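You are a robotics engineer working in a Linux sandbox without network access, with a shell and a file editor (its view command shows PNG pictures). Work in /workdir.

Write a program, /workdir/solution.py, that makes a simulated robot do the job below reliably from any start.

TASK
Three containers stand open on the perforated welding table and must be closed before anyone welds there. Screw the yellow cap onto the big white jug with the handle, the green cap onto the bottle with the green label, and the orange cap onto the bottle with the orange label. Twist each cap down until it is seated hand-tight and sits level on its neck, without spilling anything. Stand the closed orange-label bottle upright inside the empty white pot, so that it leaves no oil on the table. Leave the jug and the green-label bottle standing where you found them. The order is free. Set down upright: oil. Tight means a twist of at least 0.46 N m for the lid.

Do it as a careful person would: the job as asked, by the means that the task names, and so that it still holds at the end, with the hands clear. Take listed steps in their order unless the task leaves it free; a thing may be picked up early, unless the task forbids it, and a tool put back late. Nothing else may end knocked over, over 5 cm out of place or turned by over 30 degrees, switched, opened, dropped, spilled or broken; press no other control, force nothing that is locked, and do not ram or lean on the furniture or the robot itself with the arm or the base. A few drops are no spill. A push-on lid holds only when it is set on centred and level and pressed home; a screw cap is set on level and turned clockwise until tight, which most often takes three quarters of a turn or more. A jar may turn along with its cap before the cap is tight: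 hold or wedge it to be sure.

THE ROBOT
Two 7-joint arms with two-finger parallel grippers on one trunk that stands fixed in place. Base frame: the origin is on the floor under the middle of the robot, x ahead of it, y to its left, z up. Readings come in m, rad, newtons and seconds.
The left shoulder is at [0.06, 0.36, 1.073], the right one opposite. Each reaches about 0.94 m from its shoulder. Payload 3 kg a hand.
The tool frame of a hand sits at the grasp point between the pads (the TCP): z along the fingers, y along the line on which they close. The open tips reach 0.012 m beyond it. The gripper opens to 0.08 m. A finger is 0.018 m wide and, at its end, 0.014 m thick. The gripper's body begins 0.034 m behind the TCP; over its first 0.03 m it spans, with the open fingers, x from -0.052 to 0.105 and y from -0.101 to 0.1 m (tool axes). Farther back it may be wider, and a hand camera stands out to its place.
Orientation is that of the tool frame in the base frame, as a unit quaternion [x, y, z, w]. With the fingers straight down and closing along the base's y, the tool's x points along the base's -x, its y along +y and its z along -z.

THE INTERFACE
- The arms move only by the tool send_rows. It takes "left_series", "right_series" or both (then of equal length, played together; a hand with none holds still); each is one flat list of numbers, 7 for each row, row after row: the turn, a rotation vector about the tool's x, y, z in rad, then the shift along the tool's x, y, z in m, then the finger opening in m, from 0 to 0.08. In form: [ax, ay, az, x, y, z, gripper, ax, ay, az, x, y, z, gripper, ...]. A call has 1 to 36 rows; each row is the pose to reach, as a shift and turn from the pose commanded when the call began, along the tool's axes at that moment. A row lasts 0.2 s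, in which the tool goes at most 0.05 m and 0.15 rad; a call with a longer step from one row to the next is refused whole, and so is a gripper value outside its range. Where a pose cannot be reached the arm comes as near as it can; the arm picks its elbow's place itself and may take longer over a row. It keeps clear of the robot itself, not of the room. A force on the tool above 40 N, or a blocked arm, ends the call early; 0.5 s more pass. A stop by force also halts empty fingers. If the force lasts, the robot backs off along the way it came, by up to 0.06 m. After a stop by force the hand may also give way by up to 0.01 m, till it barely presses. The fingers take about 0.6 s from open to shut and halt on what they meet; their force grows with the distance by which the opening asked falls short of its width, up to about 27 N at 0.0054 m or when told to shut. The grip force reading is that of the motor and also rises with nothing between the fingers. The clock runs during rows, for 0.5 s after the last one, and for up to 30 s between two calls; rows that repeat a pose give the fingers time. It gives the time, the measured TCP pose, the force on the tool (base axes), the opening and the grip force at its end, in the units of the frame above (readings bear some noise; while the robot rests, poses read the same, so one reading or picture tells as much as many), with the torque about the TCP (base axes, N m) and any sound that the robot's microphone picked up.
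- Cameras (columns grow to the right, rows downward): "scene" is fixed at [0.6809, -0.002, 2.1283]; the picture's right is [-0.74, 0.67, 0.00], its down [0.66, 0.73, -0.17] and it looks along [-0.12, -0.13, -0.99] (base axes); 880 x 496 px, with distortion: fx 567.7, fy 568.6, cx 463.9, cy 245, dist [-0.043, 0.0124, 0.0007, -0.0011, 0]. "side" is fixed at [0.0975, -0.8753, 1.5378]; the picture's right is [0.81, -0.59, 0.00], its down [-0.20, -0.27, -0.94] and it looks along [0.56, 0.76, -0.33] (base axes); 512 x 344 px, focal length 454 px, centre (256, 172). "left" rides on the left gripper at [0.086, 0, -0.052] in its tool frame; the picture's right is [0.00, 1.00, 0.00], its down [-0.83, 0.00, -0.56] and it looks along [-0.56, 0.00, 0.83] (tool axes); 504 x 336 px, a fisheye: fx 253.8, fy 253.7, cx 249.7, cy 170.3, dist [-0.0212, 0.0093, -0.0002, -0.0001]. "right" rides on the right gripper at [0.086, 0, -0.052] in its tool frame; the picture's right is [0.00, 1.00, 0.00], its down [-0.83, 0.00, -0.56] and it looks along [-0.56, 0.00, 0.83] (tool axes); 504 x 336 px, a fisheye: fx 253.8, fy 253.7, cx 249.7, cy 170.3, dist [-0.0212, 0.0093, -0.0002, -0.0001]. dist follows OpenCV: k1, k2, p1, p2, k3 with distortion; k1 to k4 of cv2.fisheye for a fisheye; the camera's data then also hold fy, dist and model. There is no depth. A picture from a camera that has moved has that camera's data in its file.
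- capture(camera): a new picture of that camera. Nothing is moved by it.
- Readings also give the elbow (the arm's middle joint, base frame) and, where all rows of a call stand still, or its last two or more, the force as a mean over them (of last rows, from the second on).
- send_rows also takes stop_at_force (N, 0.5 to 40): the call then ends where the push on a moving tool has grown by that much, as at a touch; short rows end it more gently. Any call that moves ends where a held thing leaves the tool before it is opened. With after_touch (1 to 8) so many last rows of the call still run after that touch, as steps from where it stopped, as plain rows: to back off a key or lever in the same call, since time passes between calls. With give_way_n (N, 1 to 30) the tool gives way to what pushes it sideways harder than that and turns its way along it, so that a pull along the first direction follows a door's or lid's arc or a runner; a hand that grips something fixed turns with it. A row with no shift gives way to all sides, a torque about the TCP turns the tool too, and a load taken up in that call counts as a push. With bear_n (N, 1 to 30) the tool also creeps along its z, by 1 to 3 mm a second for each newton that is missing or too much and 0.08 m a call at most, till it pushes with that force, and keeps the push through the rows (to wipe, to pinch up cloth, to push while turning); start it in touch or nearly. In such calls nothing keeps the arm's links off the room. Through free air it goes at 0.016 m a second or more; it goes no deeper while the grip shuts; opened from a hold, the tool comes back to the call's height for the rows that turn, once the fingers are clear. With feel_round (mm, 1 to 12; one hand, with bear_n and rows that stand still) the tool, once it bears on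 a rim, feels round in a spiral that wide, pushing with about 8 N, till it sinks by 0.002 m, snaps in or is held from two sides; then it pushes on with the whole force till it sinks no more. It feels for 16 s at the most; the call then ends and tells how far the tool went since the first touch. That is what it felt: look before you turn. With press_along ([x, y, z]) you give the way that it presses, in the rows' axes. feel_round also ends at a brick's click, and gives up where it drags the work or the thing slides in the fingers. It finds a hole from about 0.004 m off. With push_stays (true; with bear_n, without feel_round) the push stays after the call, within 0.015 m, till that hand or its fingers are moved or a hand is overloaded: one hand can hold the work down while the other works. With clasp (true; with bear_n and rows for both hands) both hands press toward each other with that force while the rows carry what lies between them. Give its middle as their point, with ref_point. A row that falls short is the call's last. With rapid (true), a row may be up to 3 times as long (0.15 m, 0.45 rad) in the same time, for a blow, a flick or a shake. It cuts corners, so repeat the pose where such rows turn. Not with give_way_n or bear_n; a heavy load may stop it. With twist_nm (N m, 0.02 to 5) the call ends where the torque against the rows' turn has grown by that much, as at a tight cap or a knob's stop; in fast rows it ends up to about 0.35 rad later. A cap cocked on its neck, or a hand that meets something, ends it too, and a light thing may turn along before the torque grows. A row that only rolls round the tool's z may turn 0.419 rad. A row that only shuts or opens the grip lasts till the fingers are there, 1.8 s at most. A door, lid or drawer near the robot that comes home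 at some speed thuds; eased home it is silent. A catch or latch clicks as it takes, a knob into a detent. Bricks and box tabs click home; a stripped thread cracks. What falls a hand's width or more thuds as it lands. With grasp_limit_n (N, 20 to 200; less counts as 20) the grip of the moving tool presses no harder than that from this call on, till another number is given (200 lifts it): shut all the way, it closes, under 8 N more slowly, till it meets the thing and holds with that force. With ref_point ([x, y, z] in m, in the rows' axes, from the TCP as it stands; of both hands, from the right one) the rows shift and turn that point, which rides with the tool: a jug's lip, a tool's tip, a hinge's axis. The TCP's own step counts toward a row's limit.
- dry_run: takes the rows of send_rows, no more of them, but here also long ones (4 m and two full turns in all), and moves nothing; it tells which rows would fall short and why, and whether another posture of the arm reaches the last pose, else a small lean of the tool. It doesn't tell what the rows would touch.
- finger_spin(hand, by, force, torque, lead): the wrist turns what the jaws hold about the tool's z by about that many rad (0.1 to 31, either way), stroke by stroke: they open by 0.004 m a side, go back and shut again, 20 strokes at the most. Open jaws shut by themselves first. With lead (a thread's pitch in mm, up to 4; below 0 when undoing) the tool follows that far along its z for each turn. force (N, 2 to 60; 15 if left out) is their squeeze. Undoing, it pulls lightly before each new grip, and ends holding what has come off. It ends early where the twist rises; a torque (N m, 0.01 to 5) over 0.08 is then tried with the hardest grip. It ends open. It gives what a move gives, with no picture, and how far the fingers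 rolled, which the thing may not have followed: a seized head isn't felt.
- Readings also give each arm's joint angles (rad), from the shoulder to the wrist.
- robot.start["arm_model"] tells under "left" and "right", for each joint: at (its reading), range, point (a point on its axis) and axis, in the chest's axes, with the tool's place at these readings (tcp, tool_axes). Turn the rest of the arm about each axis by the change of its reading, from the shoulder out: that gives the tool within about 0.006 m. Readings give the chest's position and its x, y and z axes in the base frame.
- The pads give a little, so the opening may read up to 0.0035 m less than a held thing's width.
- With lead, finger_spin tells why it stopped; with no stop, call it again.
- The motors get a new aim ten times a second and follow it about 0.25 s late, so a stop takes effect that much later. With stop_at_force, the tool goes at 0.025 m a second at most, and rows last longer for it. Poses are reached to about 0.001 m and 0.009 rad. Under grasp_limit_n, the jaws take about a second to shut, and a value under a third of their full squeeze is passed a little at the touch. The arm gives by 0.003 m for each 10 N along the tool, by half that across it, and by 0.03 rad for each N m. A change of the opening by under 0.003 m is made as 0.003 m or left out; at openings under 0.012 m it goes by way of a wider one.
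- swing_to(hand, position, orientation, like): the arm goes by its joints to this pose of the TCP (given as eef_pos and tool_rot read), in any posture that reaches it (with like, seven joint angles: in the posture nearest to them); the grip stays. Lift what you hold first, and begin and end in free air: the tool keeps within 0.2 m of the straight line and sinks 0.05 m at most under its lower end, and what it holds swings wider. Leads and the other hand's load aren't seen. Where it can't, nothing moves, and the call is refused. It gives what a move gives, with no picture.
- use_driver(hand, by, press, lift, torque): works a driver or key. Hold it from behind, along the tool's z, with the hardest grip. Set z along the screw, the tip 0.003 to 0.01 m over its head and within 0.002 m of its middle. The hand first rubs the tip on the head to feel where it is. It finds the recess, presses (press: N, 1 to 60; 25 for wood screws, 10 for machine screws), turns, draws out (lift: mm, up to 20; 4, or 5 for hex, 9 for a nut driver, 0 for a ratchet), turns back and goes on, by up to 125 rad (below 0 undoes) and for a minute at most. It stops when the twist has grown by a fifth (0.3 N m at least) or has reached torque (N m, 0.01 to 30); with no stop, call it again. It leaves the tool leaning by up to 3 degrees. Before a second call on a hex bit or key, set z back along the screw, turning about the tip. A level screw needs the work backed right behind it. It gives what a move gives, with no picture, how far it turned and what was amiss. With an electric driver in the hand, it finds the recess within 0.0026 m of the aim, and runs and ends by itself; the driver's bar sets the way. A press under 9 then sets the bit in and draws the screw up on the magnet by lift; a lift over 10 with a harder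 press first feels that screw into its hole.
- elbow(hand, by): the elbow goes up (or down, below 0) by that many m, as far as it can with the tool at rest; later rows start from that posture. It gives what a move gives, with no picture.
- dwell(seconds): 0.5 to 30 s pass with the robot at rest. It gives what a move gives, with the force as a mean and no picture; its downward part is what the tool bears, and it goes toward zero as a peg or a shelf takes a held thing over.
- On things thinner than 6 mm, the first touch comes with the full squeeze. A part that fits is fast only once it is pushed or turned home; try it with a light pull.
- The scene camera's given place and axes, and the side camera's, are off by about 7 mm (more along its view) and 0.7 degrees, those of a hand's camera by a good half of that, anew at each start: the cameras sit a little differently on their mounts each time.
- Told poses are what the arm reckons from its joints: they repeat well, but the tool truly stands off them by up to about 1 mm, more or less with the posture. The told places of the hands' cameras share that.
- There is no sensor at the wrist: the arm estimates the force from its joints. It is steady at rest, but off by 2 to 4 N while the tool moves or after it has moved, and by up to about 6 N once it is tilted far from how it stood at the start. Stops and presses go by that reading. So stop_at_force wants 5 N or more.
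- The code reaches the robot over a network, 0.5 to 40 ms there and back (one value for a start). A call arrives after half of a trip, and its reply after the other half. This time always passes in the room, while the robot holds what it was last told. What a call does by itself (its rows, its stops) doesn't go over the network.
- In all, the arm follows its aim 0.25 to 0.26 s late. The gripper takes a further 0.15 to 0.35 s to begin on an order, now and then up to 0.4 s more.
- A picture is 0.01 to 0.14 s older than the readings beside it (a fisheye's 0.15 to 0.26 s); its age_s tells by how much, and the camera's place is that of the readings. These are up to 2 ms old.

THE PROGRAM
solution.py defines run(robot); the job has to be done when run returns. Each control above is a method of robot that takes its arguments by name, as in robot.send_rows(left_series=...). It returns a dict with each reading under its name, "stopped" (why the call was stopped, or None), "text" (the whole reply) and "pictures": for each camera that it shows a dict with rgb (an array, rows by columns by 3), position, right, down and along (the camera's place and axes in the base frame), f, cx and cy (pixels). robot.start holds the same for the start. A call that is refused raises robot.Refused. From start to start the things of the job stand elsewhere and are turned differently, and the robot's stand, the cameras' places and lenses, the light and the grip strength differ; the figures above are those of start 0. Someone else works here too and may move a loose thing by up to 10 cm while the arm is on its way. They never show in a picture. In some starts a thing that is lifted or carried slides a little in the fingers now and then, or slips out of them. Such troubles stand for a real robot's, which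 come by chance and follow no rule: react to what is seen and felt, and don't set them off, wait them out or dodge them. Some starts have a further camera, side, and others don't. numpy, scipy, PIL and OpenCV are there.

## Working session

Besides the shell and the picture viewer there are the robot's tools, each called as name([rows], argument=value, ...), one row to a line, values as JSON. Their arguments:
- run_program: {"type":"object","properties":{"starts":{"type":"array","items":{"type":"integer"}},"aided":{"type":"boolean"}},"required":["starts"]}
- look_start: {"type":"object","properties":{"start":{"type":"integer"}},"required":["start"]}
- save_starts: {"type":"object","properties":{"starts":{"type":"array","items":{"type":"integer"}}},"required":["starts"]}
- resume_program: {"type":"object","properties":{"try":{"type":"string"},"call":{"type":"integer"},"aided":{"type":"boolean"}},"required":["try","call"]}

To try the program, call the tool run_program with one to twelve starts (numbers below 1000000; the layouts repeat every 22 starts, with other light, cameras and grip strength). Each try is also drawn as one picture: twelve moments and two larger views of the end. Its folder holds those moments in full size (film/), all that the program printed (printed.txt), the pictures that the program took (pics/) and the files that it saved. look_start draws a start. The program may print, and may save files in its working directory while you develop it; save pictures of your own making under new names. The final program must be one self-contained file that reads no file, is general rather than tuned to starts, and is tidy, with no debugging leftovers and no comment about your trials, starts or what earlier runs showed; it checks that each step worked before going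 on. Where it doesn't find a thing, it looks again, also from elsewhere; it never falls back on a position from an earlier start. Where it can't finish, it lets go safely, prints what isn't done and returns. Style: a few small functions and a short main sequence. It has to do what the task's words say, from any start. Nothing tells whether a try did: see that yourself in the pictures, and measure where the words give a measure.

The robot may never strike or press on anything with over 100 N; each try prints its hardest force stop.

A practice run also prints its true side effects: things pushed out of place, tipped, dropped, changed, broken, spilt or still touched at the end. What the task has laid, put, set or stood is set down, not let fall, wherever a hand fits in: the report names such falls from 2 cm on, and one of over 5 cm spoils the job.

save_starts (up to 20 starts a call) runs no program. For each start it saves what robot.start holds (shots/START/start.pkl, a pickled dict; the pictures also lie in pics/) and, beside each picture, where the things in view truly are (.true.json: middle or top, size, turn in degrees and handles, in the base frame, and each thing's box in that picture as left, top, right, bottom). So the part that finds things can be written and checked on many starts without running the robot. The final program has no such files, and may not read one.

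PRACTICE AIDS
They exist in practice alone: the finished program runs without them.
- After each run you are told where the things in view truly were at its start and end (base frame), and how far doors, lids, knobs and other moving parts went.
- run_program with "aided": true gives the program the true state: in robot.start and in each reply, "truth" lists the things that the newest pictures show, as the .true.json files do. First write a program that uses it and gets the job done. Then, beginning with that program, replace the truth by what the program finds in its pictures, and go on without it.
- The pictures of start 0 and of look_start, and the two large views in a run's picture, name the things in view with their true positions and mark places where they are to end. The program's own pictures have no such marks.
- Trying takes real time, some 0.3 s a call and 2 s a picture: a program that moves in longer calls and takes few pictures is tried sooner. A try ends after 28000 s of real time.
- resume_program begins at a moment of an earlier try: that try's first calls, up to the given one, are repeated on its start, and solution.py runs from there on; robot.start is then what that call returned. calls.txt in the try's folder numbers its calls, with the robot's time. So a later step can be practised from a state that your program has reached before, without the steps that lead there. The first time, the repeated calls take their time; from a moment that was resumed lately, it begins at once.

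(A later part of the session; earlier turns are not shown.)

```bash
cd /workdir; cat dev/p2.py; cat dev/dbg.py; cat dev/e29.py; cat dev/rep.py
```

```text
# ---------------------------------------------------------------- seeing

HUES = {'green': (165, 28), 'orange': (26, 13), 'yellow': (52, 17)}


class View:
    """A picture, as maps of darkness and of each colour, and the camera that took it."""

    def __init__(self, picture, mount):
        self.lens, self.mount = picture, mount
        self.told = np.array(picture['position']), np.array([picture[axis] for axis in ('right', 'down', 'along')]).T
        rgb = picture['rgb'].astype(np.float32)
        light = rgb.mean(2)
        grey = (light > 60) & (light < 235) & (np.ptp(rgb, axis=2) < 0.3 * light)
        rgb /= np.median(rgb[grey] / light[grey, None], axis=0)
        hue, saturation, value = cv2.split(cv2.cvtColor(rgb, cv2.COLOR_RGB2HSV))
        vivid = np.clip((saturation - 0.08) / 0.25, 0, 1) * np.clip(value / 20 - 1, 0, 1)
        self.colours = {name: vivid * np.clip((width - abs(hue - mid)) / 5, 0, 1) for name, (mid, width) in HUES.items()}
        self.rgb, self.dark = rgb, -np.log(light + 15)
        self.clear = np.zeros_like(light)
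        self.clear[4:-4, 4:-4] = 1
        if picture['model'] == 'fisheye':
            rows, columns = np.indices(light.shape)
            aside = abs(columns - picture['cx'])
            self.clear[(np.hypot(aside, rows - picture['cy']) > 265) | (rows > 232) & (aside > 65) & (aside < rows - 80)] = 0

    @property
    def camera(self):
        """Its place and axes, corrected for the way in which it sits on its mount."""
        eye, axes = self.told
        return eye + axes @ self.mount[:3], axes @ Rotation.from_rotvec(self.mount[3:]).as_matrix()

    def pixels(self, points):
        (eye, axes), lens, k = self.camera, self.lens, self.lens['dist']
        x, y, z = np.moveaxis((points - eye) @ axes, -1, 0)
        aside = np.hypot(x, y) + 1e-9
        if lens['model'] == 'fisheye':
            angle = np.arctan2(aside, z)
            scale = angle * np.polyval([*k[::-1], 1], angle ** 2) / aside
        else:
            scale = np.polyval([k[1], k[0], 1], (aside / z) ** 2) / z
        return np.stack([x * scale * lens['f'] + lens['cx'], y * scale * lens['fy'] + lens['cy']], -1).astype(np.float32)

    def shows(self, point):
        """Whether a point lies in the picture and is seen steeply enough to be measured."""
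        ray = self.camera[0] - point
        return self.sample(self.clear, point[None, None])[0, 0] > 0 and ray[2] > 0.55 * np.linalg.norm(ray)

    def sample(self, image, points):
        return cv2.remap(image, self.pixels(points), None, cv2.INTER_LINEAR, borderMode=cv2.BORDER_REPLICATE)


def band(inner, outer, step):
    """A kernel that averages over a ring, and the direction of each of its cells."""
    cells = np.arange(-int(outer / step) - 1, int(outer / step) + 2)
    spots = cells[:, None] + 1j * cells
    kernel = np.clip(abs(spots) - inner / step + 1, 0, 1) * np.clip(outer / step - abs(spots) + 1, 0, 1)
    return kernel / kernel.sum(), np.angle(spots)


def evidence(view, thing, places):
    """For a grid of places, how much the view speaks for each of the thing's marks there."""
    step, (radius, high) = places[1, 0, 0] - places[0, 0, 0], thing.top[-3:].mean(0)

    def plane(image, height):
        return view.sample(image, places + [0, 0, height]).astype(float)

    def mean(image, inner, outer):
        return cv2.filter2D(image, -1, band(inner, outer, step)[0])

    def circle(image, order, noise):
        slope = -(cv2.Sobel(image, -1, 0, 1) + 1j * cv2.Sobel(image, -1, 1, 0)) / 8
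        slope = (slope / np.hypot(abs(slope), noise * step)) ** order
        kernel, angle = band(radius, radius, step)
        return (cv2.filter2D(slope.real, -1, kernel * np.cos(order * angle))
                + cv2.filter2D(slope.imag, -1, kernel * np.sin(order * angle)))

    if len(thing.top) > 1:
        colour = plane(view.colours[thing.colour], high)
        return [mean(colour, 0, 0.8 * radius) - 1.5 * mean(colour, 1.5 * radius, 2 * radius)]
    dark = plane(view.dark, high)
    if not thing.cap:
        return [circle(dark, 2, 5)]
    if not thing.collar:
        body = np.clip(plane(view.dark, 0.2) - np.median(view.dark), -0.3, 0.3)
        return [circle(dark, 1, 15), np.minimum(mean(dark, 0, 0.8 * radius) - mean(dark, 1.2 * radius, 2 * radius), 0.6), 0.2 - mean(body, 0.03, 0.055)]
    collar = plane(view.colours[thing.colour], high - 0.016)
    return [circle(dark, 1, 15), mean(collar, 0.016, 0.018) - mean(collar, 0.026, 0.03)]


def search(views, thing, middle, reach, step):
    """The place within reach of a middle at which the views show the thing best, and how well."""
    edge = int(0.06 / step)
    xs, ys = (step * np.arange(-int(far / step) - edge, int(far / step) + edge + 1) for far in np.broadcast_to(reach, 2))
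    places = middle + np.dstack(np.broadcast_arrays(xs[:, None], ys, 0))
    tops, marks, weights = places + [0, 0, thing.height], 0, 0.1
    for view in views:
        rays = view.camera[0] - tops
        weight = view.sample(view.clear, tops) * rays[..., 2] ** 2 / np.square(rays).sum(-1)
        marks += weight * np.array(evidence(view, thing, places))
        weights += weight
    score = cv2.GaussianBlur(np.maximum(marks / weights, 0).prod(0) ** (1 / len(marks)), (0, 0), 0.7)
    score, places = score[edge:-edge, edge:-edge], places[edge:-edge, edge:-edge]
    return places.reshape(-1, 3)[score.argmax()], score.max()


RING = np.array([[np.cos(angle), np.sin(angle), 0] for angle in np.linspace(0, 2 * np.pi, 60, endpoint=False)])


@dataclass
class Fit:
    """An outline laid over a picture, and the share of it that lies on edges."""
    place: np.ndarray
    tilt: float
    swell: float
    share: float


def edges(view, thing, line, normals, reach):
    """How many pixels outside each point of a line the thing's edge is seen, and how clearly."""
    offsets = np.arange(-reach - 1.5, reach + 1.5, 0.125, np.float32)

    def profiles(image, aside=0):
        return cv2.remap(image, line[:, None] + normals[:, None] * (offsets[:, None] + aside), None, cv2.INTER_LINEAR)

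    rise = np.gradient(cv2.GaussianBlur(profiles(view.rgb), (0, 0), 4, sigmaY=0.5), axis=1)
    edge = np.linalg.norm(rise, axis=2)
    if len(thing.top) > 1:
        colour = view.colours[thing.colour]
        edge *= np.clip(2 * (profiles(colour, -2) - profiles(colour, 2)), 0.1, 1)
    elif thing.cap:
        edge *= rise.sum(2) > 0
    found = offsets[edge.argmax(1)]
    return found, np.clip(edge.max(1) / (np.median(edge.max(1)) + 0.1), 0, 1) * (abs(found) < offsets[-2])


def trace(view, thing, place, hinge=None):
    """Fits the outline of a thing that stands, or of one that can sink and tilt between jaws along a hinge."""
    middle = np.array([0, 0, thing.top[:, 1].mean()])
    rings = np.concatenate([np.c_[radius * RING + [0, 0, height] - middle, RING] for radius, height in thing.top])
    pixel = np.linalg.norm(view.camera[0] - place - middle) / view.lens['f']
    values, steps, reaches = np.r_[place, 0, 0], np.diag([1.0, 1, 1, 50, 1]), [0.003, 0.0015, 0.0007]
    if hinge is None:
        steps, hinge = steps[[0, 1, 4]], np.zeros(3)
    else:
        steps, reaches = np.array([[*hinge, 0, 0], *steps[2:]]), [0.008, *reaches]

    def project(spots, values):
        turn = Rotation.from_rotvec(values[3] * hinge)
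        return view.pixels(values[:3] + middle + turn.apply(spots[:, :3] + values[4] * spots[:, 3:]))

    for reach in np.divide(reaches, pixel):
        corners = project(rings, values)
        hull = cv2.convexHull(corners, returnPoints=False).ravel()
        hull = np.r_[hull, hull[0]]
        run = np.r_[0, np.linalg.norm(np.diff(corners[hull], axis=0), axis=1).cumsum()]
        spots = interp1d(run, rings[hull], axis=0)(np.linspace(0, run[-1], 80, endpoint=False))
        line = project(spots, values)
        normals = (np.roll(line, -1, 0) - np.roll(line, 1, 0))[:, ::-1] * np.float32([1, -1])
        normals /= np.linalg.norm(normals, axis=1, keepdims=True)
        found, clarity = edges(view, thing, line, normals, reach)
        rates = np.stack([((project(spots, values + pixel * step) - line) * normals).sum(1) for step in steps], 1)
        moves = least_squares(lambda moves: np.r_[clarity * (rates @ moves - found), 0.01 * moves],
                              np.zeros(len(steps)), loss='cauchy', f_scale=max(0.5, 0.1 * reach)).x
        values = values + pixel * moves @ steps
    share = np.mean(clarity * (abs(rates @ moves - found) < 0.7)) * (abs(values[4]) < 0.0012 + pixel)
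    return Fit(values[:3], *values[3:], share)


def locate(view, thing, near, reach):
    """Where a view shows a thing that stands within reach of a place."""
    place, _ = search([view], thing, near, reach, 0.002)
    away = (place - view.camera[0]) * [1, 1, 0] / (view.camera[0][2] - place[2] - thing.height)
    return max((trace(view, thing, start) for start in (place, place + 0.009 * away, near)), key=lambda fit: fit.share)


def is_upturned(view, cap):
    """Whether a cap shows a bright rim round a dark inside, rather than an even top."""
    rim, inside = (view.sample(view.dark, cap.place + [0, 0, cap.height] + np.multiply.outer(cap.radius - insets, RING))
                   for insets in (np.array([0.0008, 0.0016, 0.0024]), np.array([0.005, 0.006])))
    return np.median(inside.mean(0) - rim.min(0)) > 0.42


def box_yaw(views, thing):
    """The turn of a box-shaped thing, to within half a turn, from the edges of its foot and its shoulders."""
    radius, _, length, width = thing.shape[0]
    along, yaws = np.linspace(-0.9, 0.9, 12), np.radians(np.arange(0, 180, 2))
    half = np.r_[length + radius + 1j * width * along, length * along + 1j * (width + radius)]
    turns = np.exp(1j * yaws)[:, None]
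    spots, normals, score = np.r_[half, -half] * turns, np.repeat([1, 1j, -1, -1j], 12) * turns, 0
    for view, height in product(views, (0, 0.12, 0.21)):
        inner, outer = (thing.place + np.dstack([side.real, side.imag, np.full(side.shape, height)])
                        for side in (spots - 0.003 * normals, spots + 0.003 * normals))
        contrast = np.linalg.norm(view.sample(view.rgb, inner) - view.sample(view.rgb, outer), axis=2)
        facing = ((outer - inner) * (view.camera[0] - outer)).sum(2) > 0
        score += (np.minimum(contrast, 30) * view.sample(view.clear, outer) * (~facing / 2 if height else facing)).sum(1)
    return yaws[score.argmax()]


@dataclass
class Sighting:
    """A line of sight, in a camera's own axes, to a spot at a known height."""
    spot: object
    height: float
    line: np.ndarray
    noise: float
    told: tuple
    mount: np.ndarray


def sighting(view, spot, point):
    line = (point - view.camera[0]) @ view.camera[1]
    return Sighting(spot, point[2], line, np.hypot(0.0003, 0.2 * np.linalg.norm(line) / view.lens['f']), view.told, view.mount)


def calibrate(sightings):
    """Corrects the cameras' mounts, so that the lines of sight to each spot meet; gives where they do."""
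    mounts = {id(seen.mount): seen.mount for seen in sightings}
    spots = list(dict.fromkeys(seen.spot for seen in sightings))
    rows, wanted = [], []
    for seen in sightings:
        (eye, axes), line = seen.told, seen.line
        across = (np.eye(3) - np.outer(line, line) / (line @ line)) / seen.noise
        row = np.zeros((3, 6 * len(mounts) + 2 * len(spots)))
        row[:, 6 * list(mounts).index(id(seen.mount)):][:, :6] = across @ np.c_[-np.eye(3), np.cross(np.eye(3), line)]
        row[:, 6 * len(mounts) + 2 * spots.index(seen.spot):][:, :2] = across @ axes.T[:, :2]
        rows.append(row)
        wanted.append(across @ axes.T @ (eye - [0, 0, seen.height]))
    rows, wanted, trust = np.array(rows), np.array(wanted), np.ones(len(rows))
    prior = np.diag(np.r_[np.tile([0.005] * 3 + [0.008] * 3, len(mounts)), np.full(2 * len(spots), 100)] ** -2)
    for _ in range(6):
        weighted = (rows * trust[:, None, None]).reshape(-1, len(prior)).T
        best = np.linalg.solve(weighted @ rows.reshape(-1, len(prior)) + prior, weighted @ wanted.ravel())
        trust = 1 / (1 + np.square(rows @ best - wanted).sum(1) / 4)
    for mount, values in zip(mounts.values(), best[:6 * len(mounts)].reshape(-1, 6)):
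        mount[:] = values
    return dict(zip(spots, best[6 * len(mounts):].reshape(-1, 2)))


# ================================================================ development wrapper
import pickle, traceback, time
EVENTS=[]; PICS=[]; STATE={'t':0,'n':0}
def LOG(tag, thing, **kw):
    if tag=='survey':
        kw=dict(places={t.name:t.place for t in thing.things()},yaw=thing.jug.yaw,mounts={k:v.copy() for k,v in thing.mounts.items()},capped=[v.capped for v in thing.vessels])
    for k,v in list(kw.items()):
        if isinstance(v,Fit): kw[k]=dict(v.__dict__)
    EVENTS.append(dict(tag=tag,name=getattr(thing,'name',getattr(thing,'side','')),t=STATE['t'],call=STATE['n'],pic=len(PICS)-1,was=getattr(thing,'place',None),**kw))
class Spy:
    def __init__(s,robot): s.r=robot
    def __getattr__(s,k):
        f=getattr(s.r,k)
        if k in('start','Refused'): return f
        def call(**kw):
            r=f(**kw); STATE['n']+=1; STATE['t']=r.get('time_s',STATE['t'])
            if k=='capture':
                p=dict(r['pictures'][kw['camera']]); p['jpg']=cv2.imencode('.png',p.pop('rgb'))[1]
                PICS.append(dict(cam=kw['camera'],pic=p,truth=r.get('truth'),read=STATE.get('read'),t=STATE['t']))
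            else: STATE['read']={a:b for a,b in r.items() if a.startswith(('left_','right_'))}
            t=r.get('text',''); i=t.lower().find('sound')
            if r.get('stopped') and kw.get('stop_at_force')!=6 or i>=0:
                side='left' if 'left_series' in kw else 'right'
                LOG('stop',None,why=r.get('stopped'),pos=r.get(side+'_eef_pos'),force=r.get(side+'_contact_force'),sound=t[i:i+80] if i>=0 else '')
            return r
        return call
job=run
def run(robot):
    try: (globals().get('experiment') or job)(Spy(robot))
    except Exception: print(traceback.format_exc()[-900:])
    print('t',STATE['t'],'cpu',round(time.process_time()))
    pickle.dump(dict(events=EVENTS,pics=PICS,start={k:v for k,v in robot.start.items() if k!='pictures'}),open('log.pkl','wb'))

_work_on = work_on
SHIFTED = set()
def work_on(bench, vessel):
    if vessel not in SHIFTED:
        SHIFTED.add(vessel)
        rng = np.random.default_rng(int(vessel.place[0] * 1e7))
        thing = bench.pot if vessel is bench.oil and rng.random() < 0.7 else [vessel, vessel.cap][rng.integers(2)]
        for _ in range(200):
            far, angle = rng.uniform(0.02, 0.1), rng.uniform(0, 6.3)
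            spot = thing.place + [far * np.cos(angle), far * np.sin(angle), 0]
            if gap(spot[None], bench.others(thing), thing.radius) > 0.03:
                print('shifted belief of', thing.name, ((spot - thing.place) * 1000).round()[:2], 'at', STATE['t']); thing.place = spot; break
    _work_on(bench, vessel)
import pickle,sys,glob,numpy as np,os
np.set_printoptions(precision=1,suppress=True,floatmode='fixed',linewidth=220)
def short(n): return {'orange-label bottle':'oil','green-label bottle':'cool'}.get(n,n.replace(' cap','C'))
def report(f,tags=None):
    D=pickle.load(open(f+'/log.pkl','rb')); print('==',os.path.basename(f),open(f+'/printed.txt').read().strip().replace('\n',' | ')[:900])
    line=''
    for e in D['events']:
        t=e['tag']; n=short(e['name'])
        if tags and t not in tags: continue
        if t=='capped': line+=f" {n} {e['on']:.2f}/{e['off']:.2f}"; continue
        if t=='find': line+=f" |{n} {e['score']:.2f} {e['n']}"; continue
        h=f"{e['t']:4.0f} c{e['call']} p{e['pic']} {t} {n}"
        if t=='survey': print(h,line,'yaw %.0f'%np.degrees(e['yaw'])); line=''
        elif t=='sight': f_=e['fit']; print(h,(f_['place']-e['was'])[:2]*1000,'sh %.2f sw %.1f'%(f_['share'],f_['swell']*1000))
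        elif t=='inhand': f_=e['fit']; print(h,e['slide']*1000,'tilt %.1f sh %.2f sw %.1f'%(np.degrees(f_['tilt']),f_['share'],f_['swell']*1000))
        elif t=='lowered': print(h,'high %.1f'%(e['high']*1000),e.get('miss',0)*1000,e.get('force',''))
        elif t=='stroke': print(h,'idle %.2f grip %.0f dz %.1f'%(e['idle'],e['grip'],e['dz']*1000),e['force'],len(e['twists']),'mean %.2f'%np.mean(e['twists'][:21]),' '.join('%.0f'%(100*x) for x in e['twists'][-12:]))
        else: print(h,{k:(np.round(v,4).tolist() if isinstance(v,(np.ndarray,float)) else v) for k,v in e.items() if k not in('tag','name','t','call','pic','was')})
if __name__=='__main__':
    for f in sorted(glob.glob('/workdir/runs/'+sys.argv[1])): report(f,sys.argv[2:])
```

```bash
cd /workdir/dev; python3 rep.py '038_start133' survey fetch sight stop lowered; python3 rep.py '038_start135' survey fetch sight stop lowered; python3 rep.py '038_start138' survey fetch sight stop lowered; cat tp.py; cat lg.py
```

```text
== 038_start133 shifted belief of yellow cap [ 28. -23.] at 41.5 | Setback: there is no free way to carry the yellow cap | shifted belief of pot [10. 43.] at 86.0 | Setback: the orange-label bottle did not come down all the way | shifted belief of green cap [ 16. -15.] at 307.7 | Setback: the green cap is not where it was | Setback: there is no free way to carry the yellow cap | Setback: the right arm did not get through: stopped in row 7 (right hand): the held thing left the tool; the commanded pose is now the measured one | Setback: there is no free way to carry the yellow cap | Setback: there is no free way to carry the yellow cap | Not done: the jug is not tightly closed. | t 820.8 cpu 65
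  42 c31 p8 survey   yaw 6
  86 c63 p17 survey   yaw 6
  86 c68 p17 fetch orangeC {'arm': 'right', 'pose': [10.0, 12.0]}
  99 c72 p18 sight orangeC [-0.1 -0.0] sh 0.76 sw 0.2
 108 c80 p19 sight oil [ 0.4 -0.4] sh 0.83 sw 0.1
 113 c84 p19 lowered orangeC high 0.7 [-0.2 -0.0] [ 0.2  1.1 -0.9]
 128 c97 p20 sight oil [-1.8  0.1] sh 0.93 sw 0.3
 143 c106 p21 sight oil [0.3 0.2] sh 0.84 sw 0.3
 230 c187 p21 fetch oil {'arm': 'left', 'pose': [-10.0, 26.0]}
 236 c191 p22 sight oil [0.4 0.1] sh 0.77 sw 0.2
 249 c199 p22 lowered oil high 66.4 0 
 308 c239 p31 survey   yaw 6
 308 c244 p31 fetch greenC {'arm': 'left', 'pose': [-50.0, -12.0]}
 319 c248 p32 sight greenC [-15.0  15.0] sh 0.82 sw 0.1
 364 c281 p41 survey   yaw 6
 408 c313 p50 survey   yaw 6
 408 c314 p50 fetch oil {'arm': 'left', 'pose': [-20.0, 26.0]}
 420 c318 p51 sight oil [1.3 0.2] sh 0.77 sw 0.2
 438 c327 p51 lowered oil high -0.2 0 
 483 c363 p60 survey   yaw 6
 483 c368 p60 fetch greenC {'arm': 'left', 'pose': [-80.0, -24.0]}
 496 c372 p61 sight greenC [ 0.1 -0.1] sh 0.74 sw 0.1
 506 c380 p62 sight cool [ 0.1 -0.1] sh 0.53 sw 0.0
 510 c384 p62 lowered greenC high 1.5 [-0.1  1.0] [-0.5 -0.6 -0.5]
 525 c397 p63 sight cool [ 0.0 -2.4] sh 0.92 sw 0.2
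 540 c406 p64 sight cool [0.1 0.8] sh 0.84 sw 0.1
 666 c519 p73 survey   yaw 22
 666 c521 p73 fetch yellowC {'arm': 'right', 'pose': [-40.0, 24.0]}
 678 c525 p74 sight yellowC [ 0.4 -0.2] sh 0.74 sw 0.2
 685 c529 p74 stop  {'why': 'stopped in row 7 (right hand): the held thing left the tool; the commanded pose is now the measured one', 'pos': [0.6406, -0.1421, 1.2168], 'force': [-2.0, 0.7, -0.7], 'sound': ''}
 726 c562 p83 survey   yaw 6
 770 c594 p92 survey   yaw 6
 812 c626 p101 survey   yaw 6
== 038_start135 shifted belief of jug [-31.  35.] at 42.2 | Setback: the jug is not where it was | shifted belief of pot [-29.  50.] at 135.1 | Setback: the orange-label bottle did not come down all the way | shifted belief of green-label bottle [40. 27.] at 353.2 | Setback: the green-label bottle is not where it was | Setback: the green-label bottle is not where it was | Not done: the green-label bottle is not back in its place. | t 1046.5 cpu 69
  42 c31 p8 survey   yaw 22
  42 c33 p8 fetch yellowC {'arm': 'right', 'pose': [-10.0, 0.0]}
  54 c37 p9 sight yellowC [ 0.4 -0.3] sh 0.84 sw 0.0
  64 c45 p10 sight jug [-23.4  -9.4] sh 0.32 sw -1.6
 135 c89 p19 survey   yaw 22
 135 c97 p19 fetch orangeC {'arm': 'right', 'pose': [30.0, 0.0]}
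 147 c101 p20 sight orangeC [ 1.0 -0.1] sh 0.70 sw 0.1
 156 c109 p21 sight oil [1.4 0.3] sh 0.88 sw 0.2
 161 c113 p21 lowered orangeC high 0.3 [-0.4  0.0] [1.1 0.0 0.3]
 174 c128 p22 sight oil [-2.8 -1.9] sh 0.88 sw 0.4
 190 c138 p23 sight oil [-0.1  1.5] sh 0.82 sw 0.2
 276 c220 p23 fetch oil {'arm': 'left', 'pose': [-20.0, 18.0]}
 284 c224 p24 sight oil [ 1.5 -1.2] sh 0.69 sw 0.3
 295 c232 p24 lowered oil high 66.1 0 
 353 c272 p33 survey   yaw 20
 353 c282 p33 fetch cool {'arm': 'left', 'pose': [-30.0, 12.0]}
 366 c286 p34 sight cool [-10.4 -19.0] sh 0.35 sw -0.4
 408 c319 p43 survey   yaw 20
 408 c321 p43 fetch yellowC {'arm': 'right', 'pose': [-20.0, 0.0]}
 419 c325 p44 sight yellowC [ 0.2 -0.6] sh 0.87 sw -0.1
 429 c333 p45 sight jug [ 0.2 -1.7] sh 0.87 sw 0.0
 434 c337 p45 lowered yellowC high 0.7 [-0.4  0.0] [ 1.8 -0.3 -1.3]
 446 c348 p46 sight jug [-0.8  1.0] sh 0.85 sw -0.2
 556 c452 p55 survey   yaw 18
 556 c454 p55 fetch oil {'arm': 'left', 'pose': [-20.0, 18.0]}
 566 c458 p56 sight oil [ 1.0 -1.8] sh 0.76 sw 0.1
 584 c467 p56 lowered oil high 0.0 0 
 629 c503 p65 survey   yaw 18
 629 c508 p65 fetch greenC {'arm': 'right', 'pose': [50.0, 24.0]}
 640 c512 p66 sight greenC [1.9 0.4] sh 0.72 sw 0.2
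 650 c520 p67 sight cool [2.5 1.5] sh 0.81 sw 0.3
 654 c524 p67 lowered greenC high 9.7 [-0.1 -0.3] [ 0.8 -2.0 -1.3]
 656 c528 p68 sight cool [-0.1 -0.2] sh 0.90 sw 0.5
 660 c532 p68 lowered greenC high 10.0 [-0.9  0.4] [ 0.6 -1.0  1.1]
 663 c536 p69 sight cool [-0.1 -0.0] sh 0.88 sw 0.4
 667 c540 p69 lowered greenC high 10.2 [ 0.7 -0.1] [ 0.3 -1.5  0.6]
 670 c544 p70 sight cool [0.4 0.6] sh 0.80 sw 0.6
 674 c548 p70 lowered greenC high 1.3 [ 0.4 -1.0] [ 1.5 -0.5  0.2]
 690 c561 p71 sight cool [-1.6 -2.6] sh 0.93 sw 0.3
 705 c570 p72 sight cool [-0.4  1.8] sh 0.81 sw 0.2
 793 c652 p72 fetch cool {'arm': 'left', 'pose': [-30.0, 18.0]}
 800 c656 p73 sight cool [ 1.5 -2.8] sh 0.76 sw 0.3
 809 c664 p73 lowered cool high 5.9 0 
 855 c701 p82 survey   yaw 18
 855 c703 p82 fetch cool {'arm': 'left', 'pose': [-30.0, 18.0]}
 866 c707 p83 sight cool [ 2.0 -2.2] sh 0.64 sw 1.0
 877 c715 p83 lowered cool high 2.3 0 
 921 c751 p92 survey   yaw 20
 921 c753 p92 fetch cool {'arm': 'left', 'pose': [-30.0, 18.0]}
 930 c757 p93 sight cool [ 2.4 -2.7] sh 0.45 sw 1.3
 974 c790 p102 survey   yaw 18
 974 c792 p102 fetch cool {'arm': 'left', 'pose': [-30.0, 18.0]}
 984 c796 p103 sight cool [ 1.9 -2.1] sh 0.49 sw 1.2
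 994 c804 p103 lowered cool high 1.6 0 
1039 c840 p112 survey   yaw 18
== 038_start138 shifted belief of yellow cap [-57.  26.] at 39.4 | Setback: the yellow cap is not where it was | shifted belief of pot [-53.   1.] at 96.5 | Setback: the orange-label bottle did not come down all the way | shifted belief of green cap [39.  8.] at 318.9 | Setback: the green cap is not where it was | Setback: the green-label bottle is out of reach | Setback: the green-label bottle did not come down all the way | Setback: there is no free way to carry the green cap | Setback: there is no free way to carry the green cap | Not done: the green-label bottle is not tightly closed. | t 888.2 cpu 70
  39 c30 p8 survey   yaw 44
  39 c32 p8 fetch yellowC {'arm': 'right', 'pose': [-20.0, 0.0]}
  52 c36 p9 sight yellowC [ 17.2 -19.3] sh 0.18 sw -0.8
  96 c69 p18 survey   yaw 44
  96 c74 p18 fetch orangeC {'arm': 'right', 'pose': [30.0, 0.0]}
 108 c78 p19 sight orangeC [ 0.8 -0.9] sh 0.74 sw 0.3
 118 c86 p20 sight oil [ 0.4 -0.9] sh 0.84 sw 0.3
 122 c90 p20 lowered orangeC high 0.7 [0.3 0.4] [ 0.4 -1.4 -0.5]
 138 c103 p21 sight oil [-0.5  1.2] sh 0.94 sw 0.4
 154 c112 p22 sight oil [ 1.2 -0.1] sh 0.84 sw 0.3
 243 c196 p22 fetch oil {'arm': 'right', 'pose': [50.0, 18.0]}
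 249 c200 p23 sight oil [-0.0 -0.6] sh 0.70 sw 0.3
 262 c208 p23 lowered oil high 65.8 0 
 319 c248 p32 survey   yaw 44
 319 c256 p32 fetch cool {'arm': 'left', 'pose': [-30.0, 12.0]}
 331 c260 p33 sight cool [-0.1 -0.0] sh 0.95 sw 0.2
 342 c268 p33 lowered cool high 0.1 0 
 350 c276 p33 fetch greenC {'arm': 'left', 'pose': [-10.0, 12.0]}
 356 c280 p34 sight greenC [-14.2 -11.0] sh 0.11 sw -0.2
 400 c313 p43 survey   yaw 44
 400 c315 p43 fetch yellowC {'arm': 'right', 'pose': [-20.0, 0.0]}
 411 c319 p44 sight yellowC [-0.1 -0.5] sh 0.85 sw 0.1
 421 c327 p45 sight jug [-0.7 -0.2] sh 0.76 sw 0.2
 426 c331 p45 lowered yellowC high 0.9 [-0.1 -0.3] [-0.4  0.0  0.4]
 438 c342 p46 sight jug [1.8 2.5] sh 0.92 sw 0.1
 549 c445 p55 survey   yaw 34
 549 c447 p55 fetch oil {'arm': 'right', 'pose': [50.0, 18.0]}
 560 c451 p56 sight oil [ 0.4 -0.7] sh 0.62 sw 0.2
 577 c460 p56 lowered oil high -0.1 0 
 625 c497 p65 survey   yaw 36
 625 c502 p65 fetch greenC {'arm': 'left', 'pose': [-30.0, 12.0]}
 636 c506 p66 sight greenC [0.4 0.5] sh 0.78 sw 0.3
 646 c514 p67 sight cool [-0.1  0.4] sh 0.88 sw 0.2
 651 c518 p67 lowered greenC high 0.8 [-0.5  1.0] [ 0.3  0.7 -0.1]
 697 c555 p76 survey   yaw 38
 697 c567 p76 fetch cool {'arm': 'left', 'pose': [-30.0, 18.0]}
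 708 c571 p77 sight cool [-0.2  0.5] sh 0.79 sw 0.2
 717 c579 p77 lowered cool high 13.3 0 
 767 c619 p86 survey   yaw 32
 767 c632 p86 fetch cool {'arm': 'left', 'pose': [-30.0, 0.0]}
 779 c636 p87 sight cool [-0.3  0.9] sh 0.92 sw 0.1
 788 c644 p87 lowered cool high -1.6 0 
 835 c681 p96 survey   yaw 36
 880 c715 p105 survey   yaw 34
import sys,time,data,numpy as np
exec(open('p1.py').read())
class R: pass
Arm.can_follow=lambda s,p:True
def setup(s,jit=None):
    D=data.load(s); T=D['T']; r=R(); r.start=D['start']
    arms=[Arm(r,'left'),Arm(r,'right')]
    jug,oil,cool,pot=job_things()
    for t in (jug,oil,cool,pot,jug.cap,oil.cap,cool.cap): t.place=np.array([*T[t.name],TABLE])
    jug.yaw=T['jugyaw']
    return arms,jug,oil,cool,pot
def d(p,i=2): return 'NONE' if not p else f'{p.arm.side[0]}{np.degrees(p.path[i,3]):.0f}/{np.degrees(p.path[i,4]):.0f}({p.merit*1000:.0f})'
def sim(arms,jug,oil,cool,pot):
    things=[jug,oil,cool,pot,jug.cap,oil.cap,cool.cap]; floor=Delaunay([t.place[:2] for t in things]); out=''
    oth=lambda *ex:[t for t in things if t not in ex]
    for v in (jug,oil,cool):
        home=v.place.copy(); out+=' |'
        for spot in [v.place,*free_spots(v.place,v.radius,oth(v),floor)]:
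            if plan_closing(arms,v,spot,oth(v)):
                if spot is v.place: break
                p=v.collar and plan_carry(arms,v,spot,0.012,oth(v))
                if p: out+=f' mv{np.round((spot-home)[:2]*100).astype(int)} '+d(p); break
        else: out+=' NOSPOT'; continue
        v.place=spot
        out+=' c:'+d(plan_carry(arms,v.cap,spot+[0,0,v.seat],HOVER,oth(v.cap))); things.remove(v.cap)
        tw,ho=plan_closing(arms,v,spot,oth(v)); out+=' t:'+d(tw)+(' h:'+d(ho) if ho else ''); v.tight=v.capped=True
        if v is oil: out+=' pot:'+d(plan_carry(arms,v,pot.place+[0,0,.004],0.095,oth(v))); v.place=pot.place.copy()
        elif spot is not home and np.any(spot!=home): out+=' back:'+d(plan_carry(arms,v,home,0.012,oth(v))); v.place=home
    return out
if __name__=='__main__':
  for s in map(int,sys.argv[1:]):
    t0=time.time(); o=sim(*setup(s)); print(f'{s:2d}',o,f'{time.time()-t0:.0f}s',flush=True)
import pickle,glob,sys,os
exec(open('/workdir/dev/p1.py').read()+open('/workdir/dev/p2.py').read())
np.set_printoptions(precision=3,suppress=True,linewidth=200)
def load(f): return pickle.load(open(f+'/log.pkl','rb'))
def rgb(P): return cv2.imdecode(P['pic']['jpg'],1)
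def view(D,i):
    P=D['pics'][i]; S=[e for e in D['events'] if e['tag']=='survey']; m=([e for e in S if e['pic']<=i] or S)[-1]['mounts']
    return View(dict(P['pic'],rgb=rgb(P)),m[P['cam']].copy())
def montage(ims,name,cols=3):
    h=max(i.shape[0] for i in ims); w=max(i.shape[1] for i in ims); M=np.zeros((h*((len(ims)+cols-1)//cols),w*cols,3),np.uint8)
    for k,i in enumerate(ims): M[k//cols*h:k//cols*h+i.shape[0],k%cols*w:k%cols*w+i.shape[1]]=i
    cv2.imwrite(name,M[...,::-1])
class R: pass
def arms_of(D):
    r=R(); r.start=D['start']; return [Arm(r,'left'),Arm(r,'right')]
```

```bash
cd /workdir/runs; ls 038_start133 038_start133/film; ls *.png *.txt 2>/dev/null | tail
```

```text
038_start133:
calls.txt
film
film.png
log.pkl
pics
printed.txt
solution.py

038_start133/film:
00_0s.png
01_31s.png
02_76s.png
03_117s.png
04_168s.png
05_263s.png
06_346s.png
07_498s.png
08_584s.png
09_665s.png
10_774s.png
11_821s.png
```

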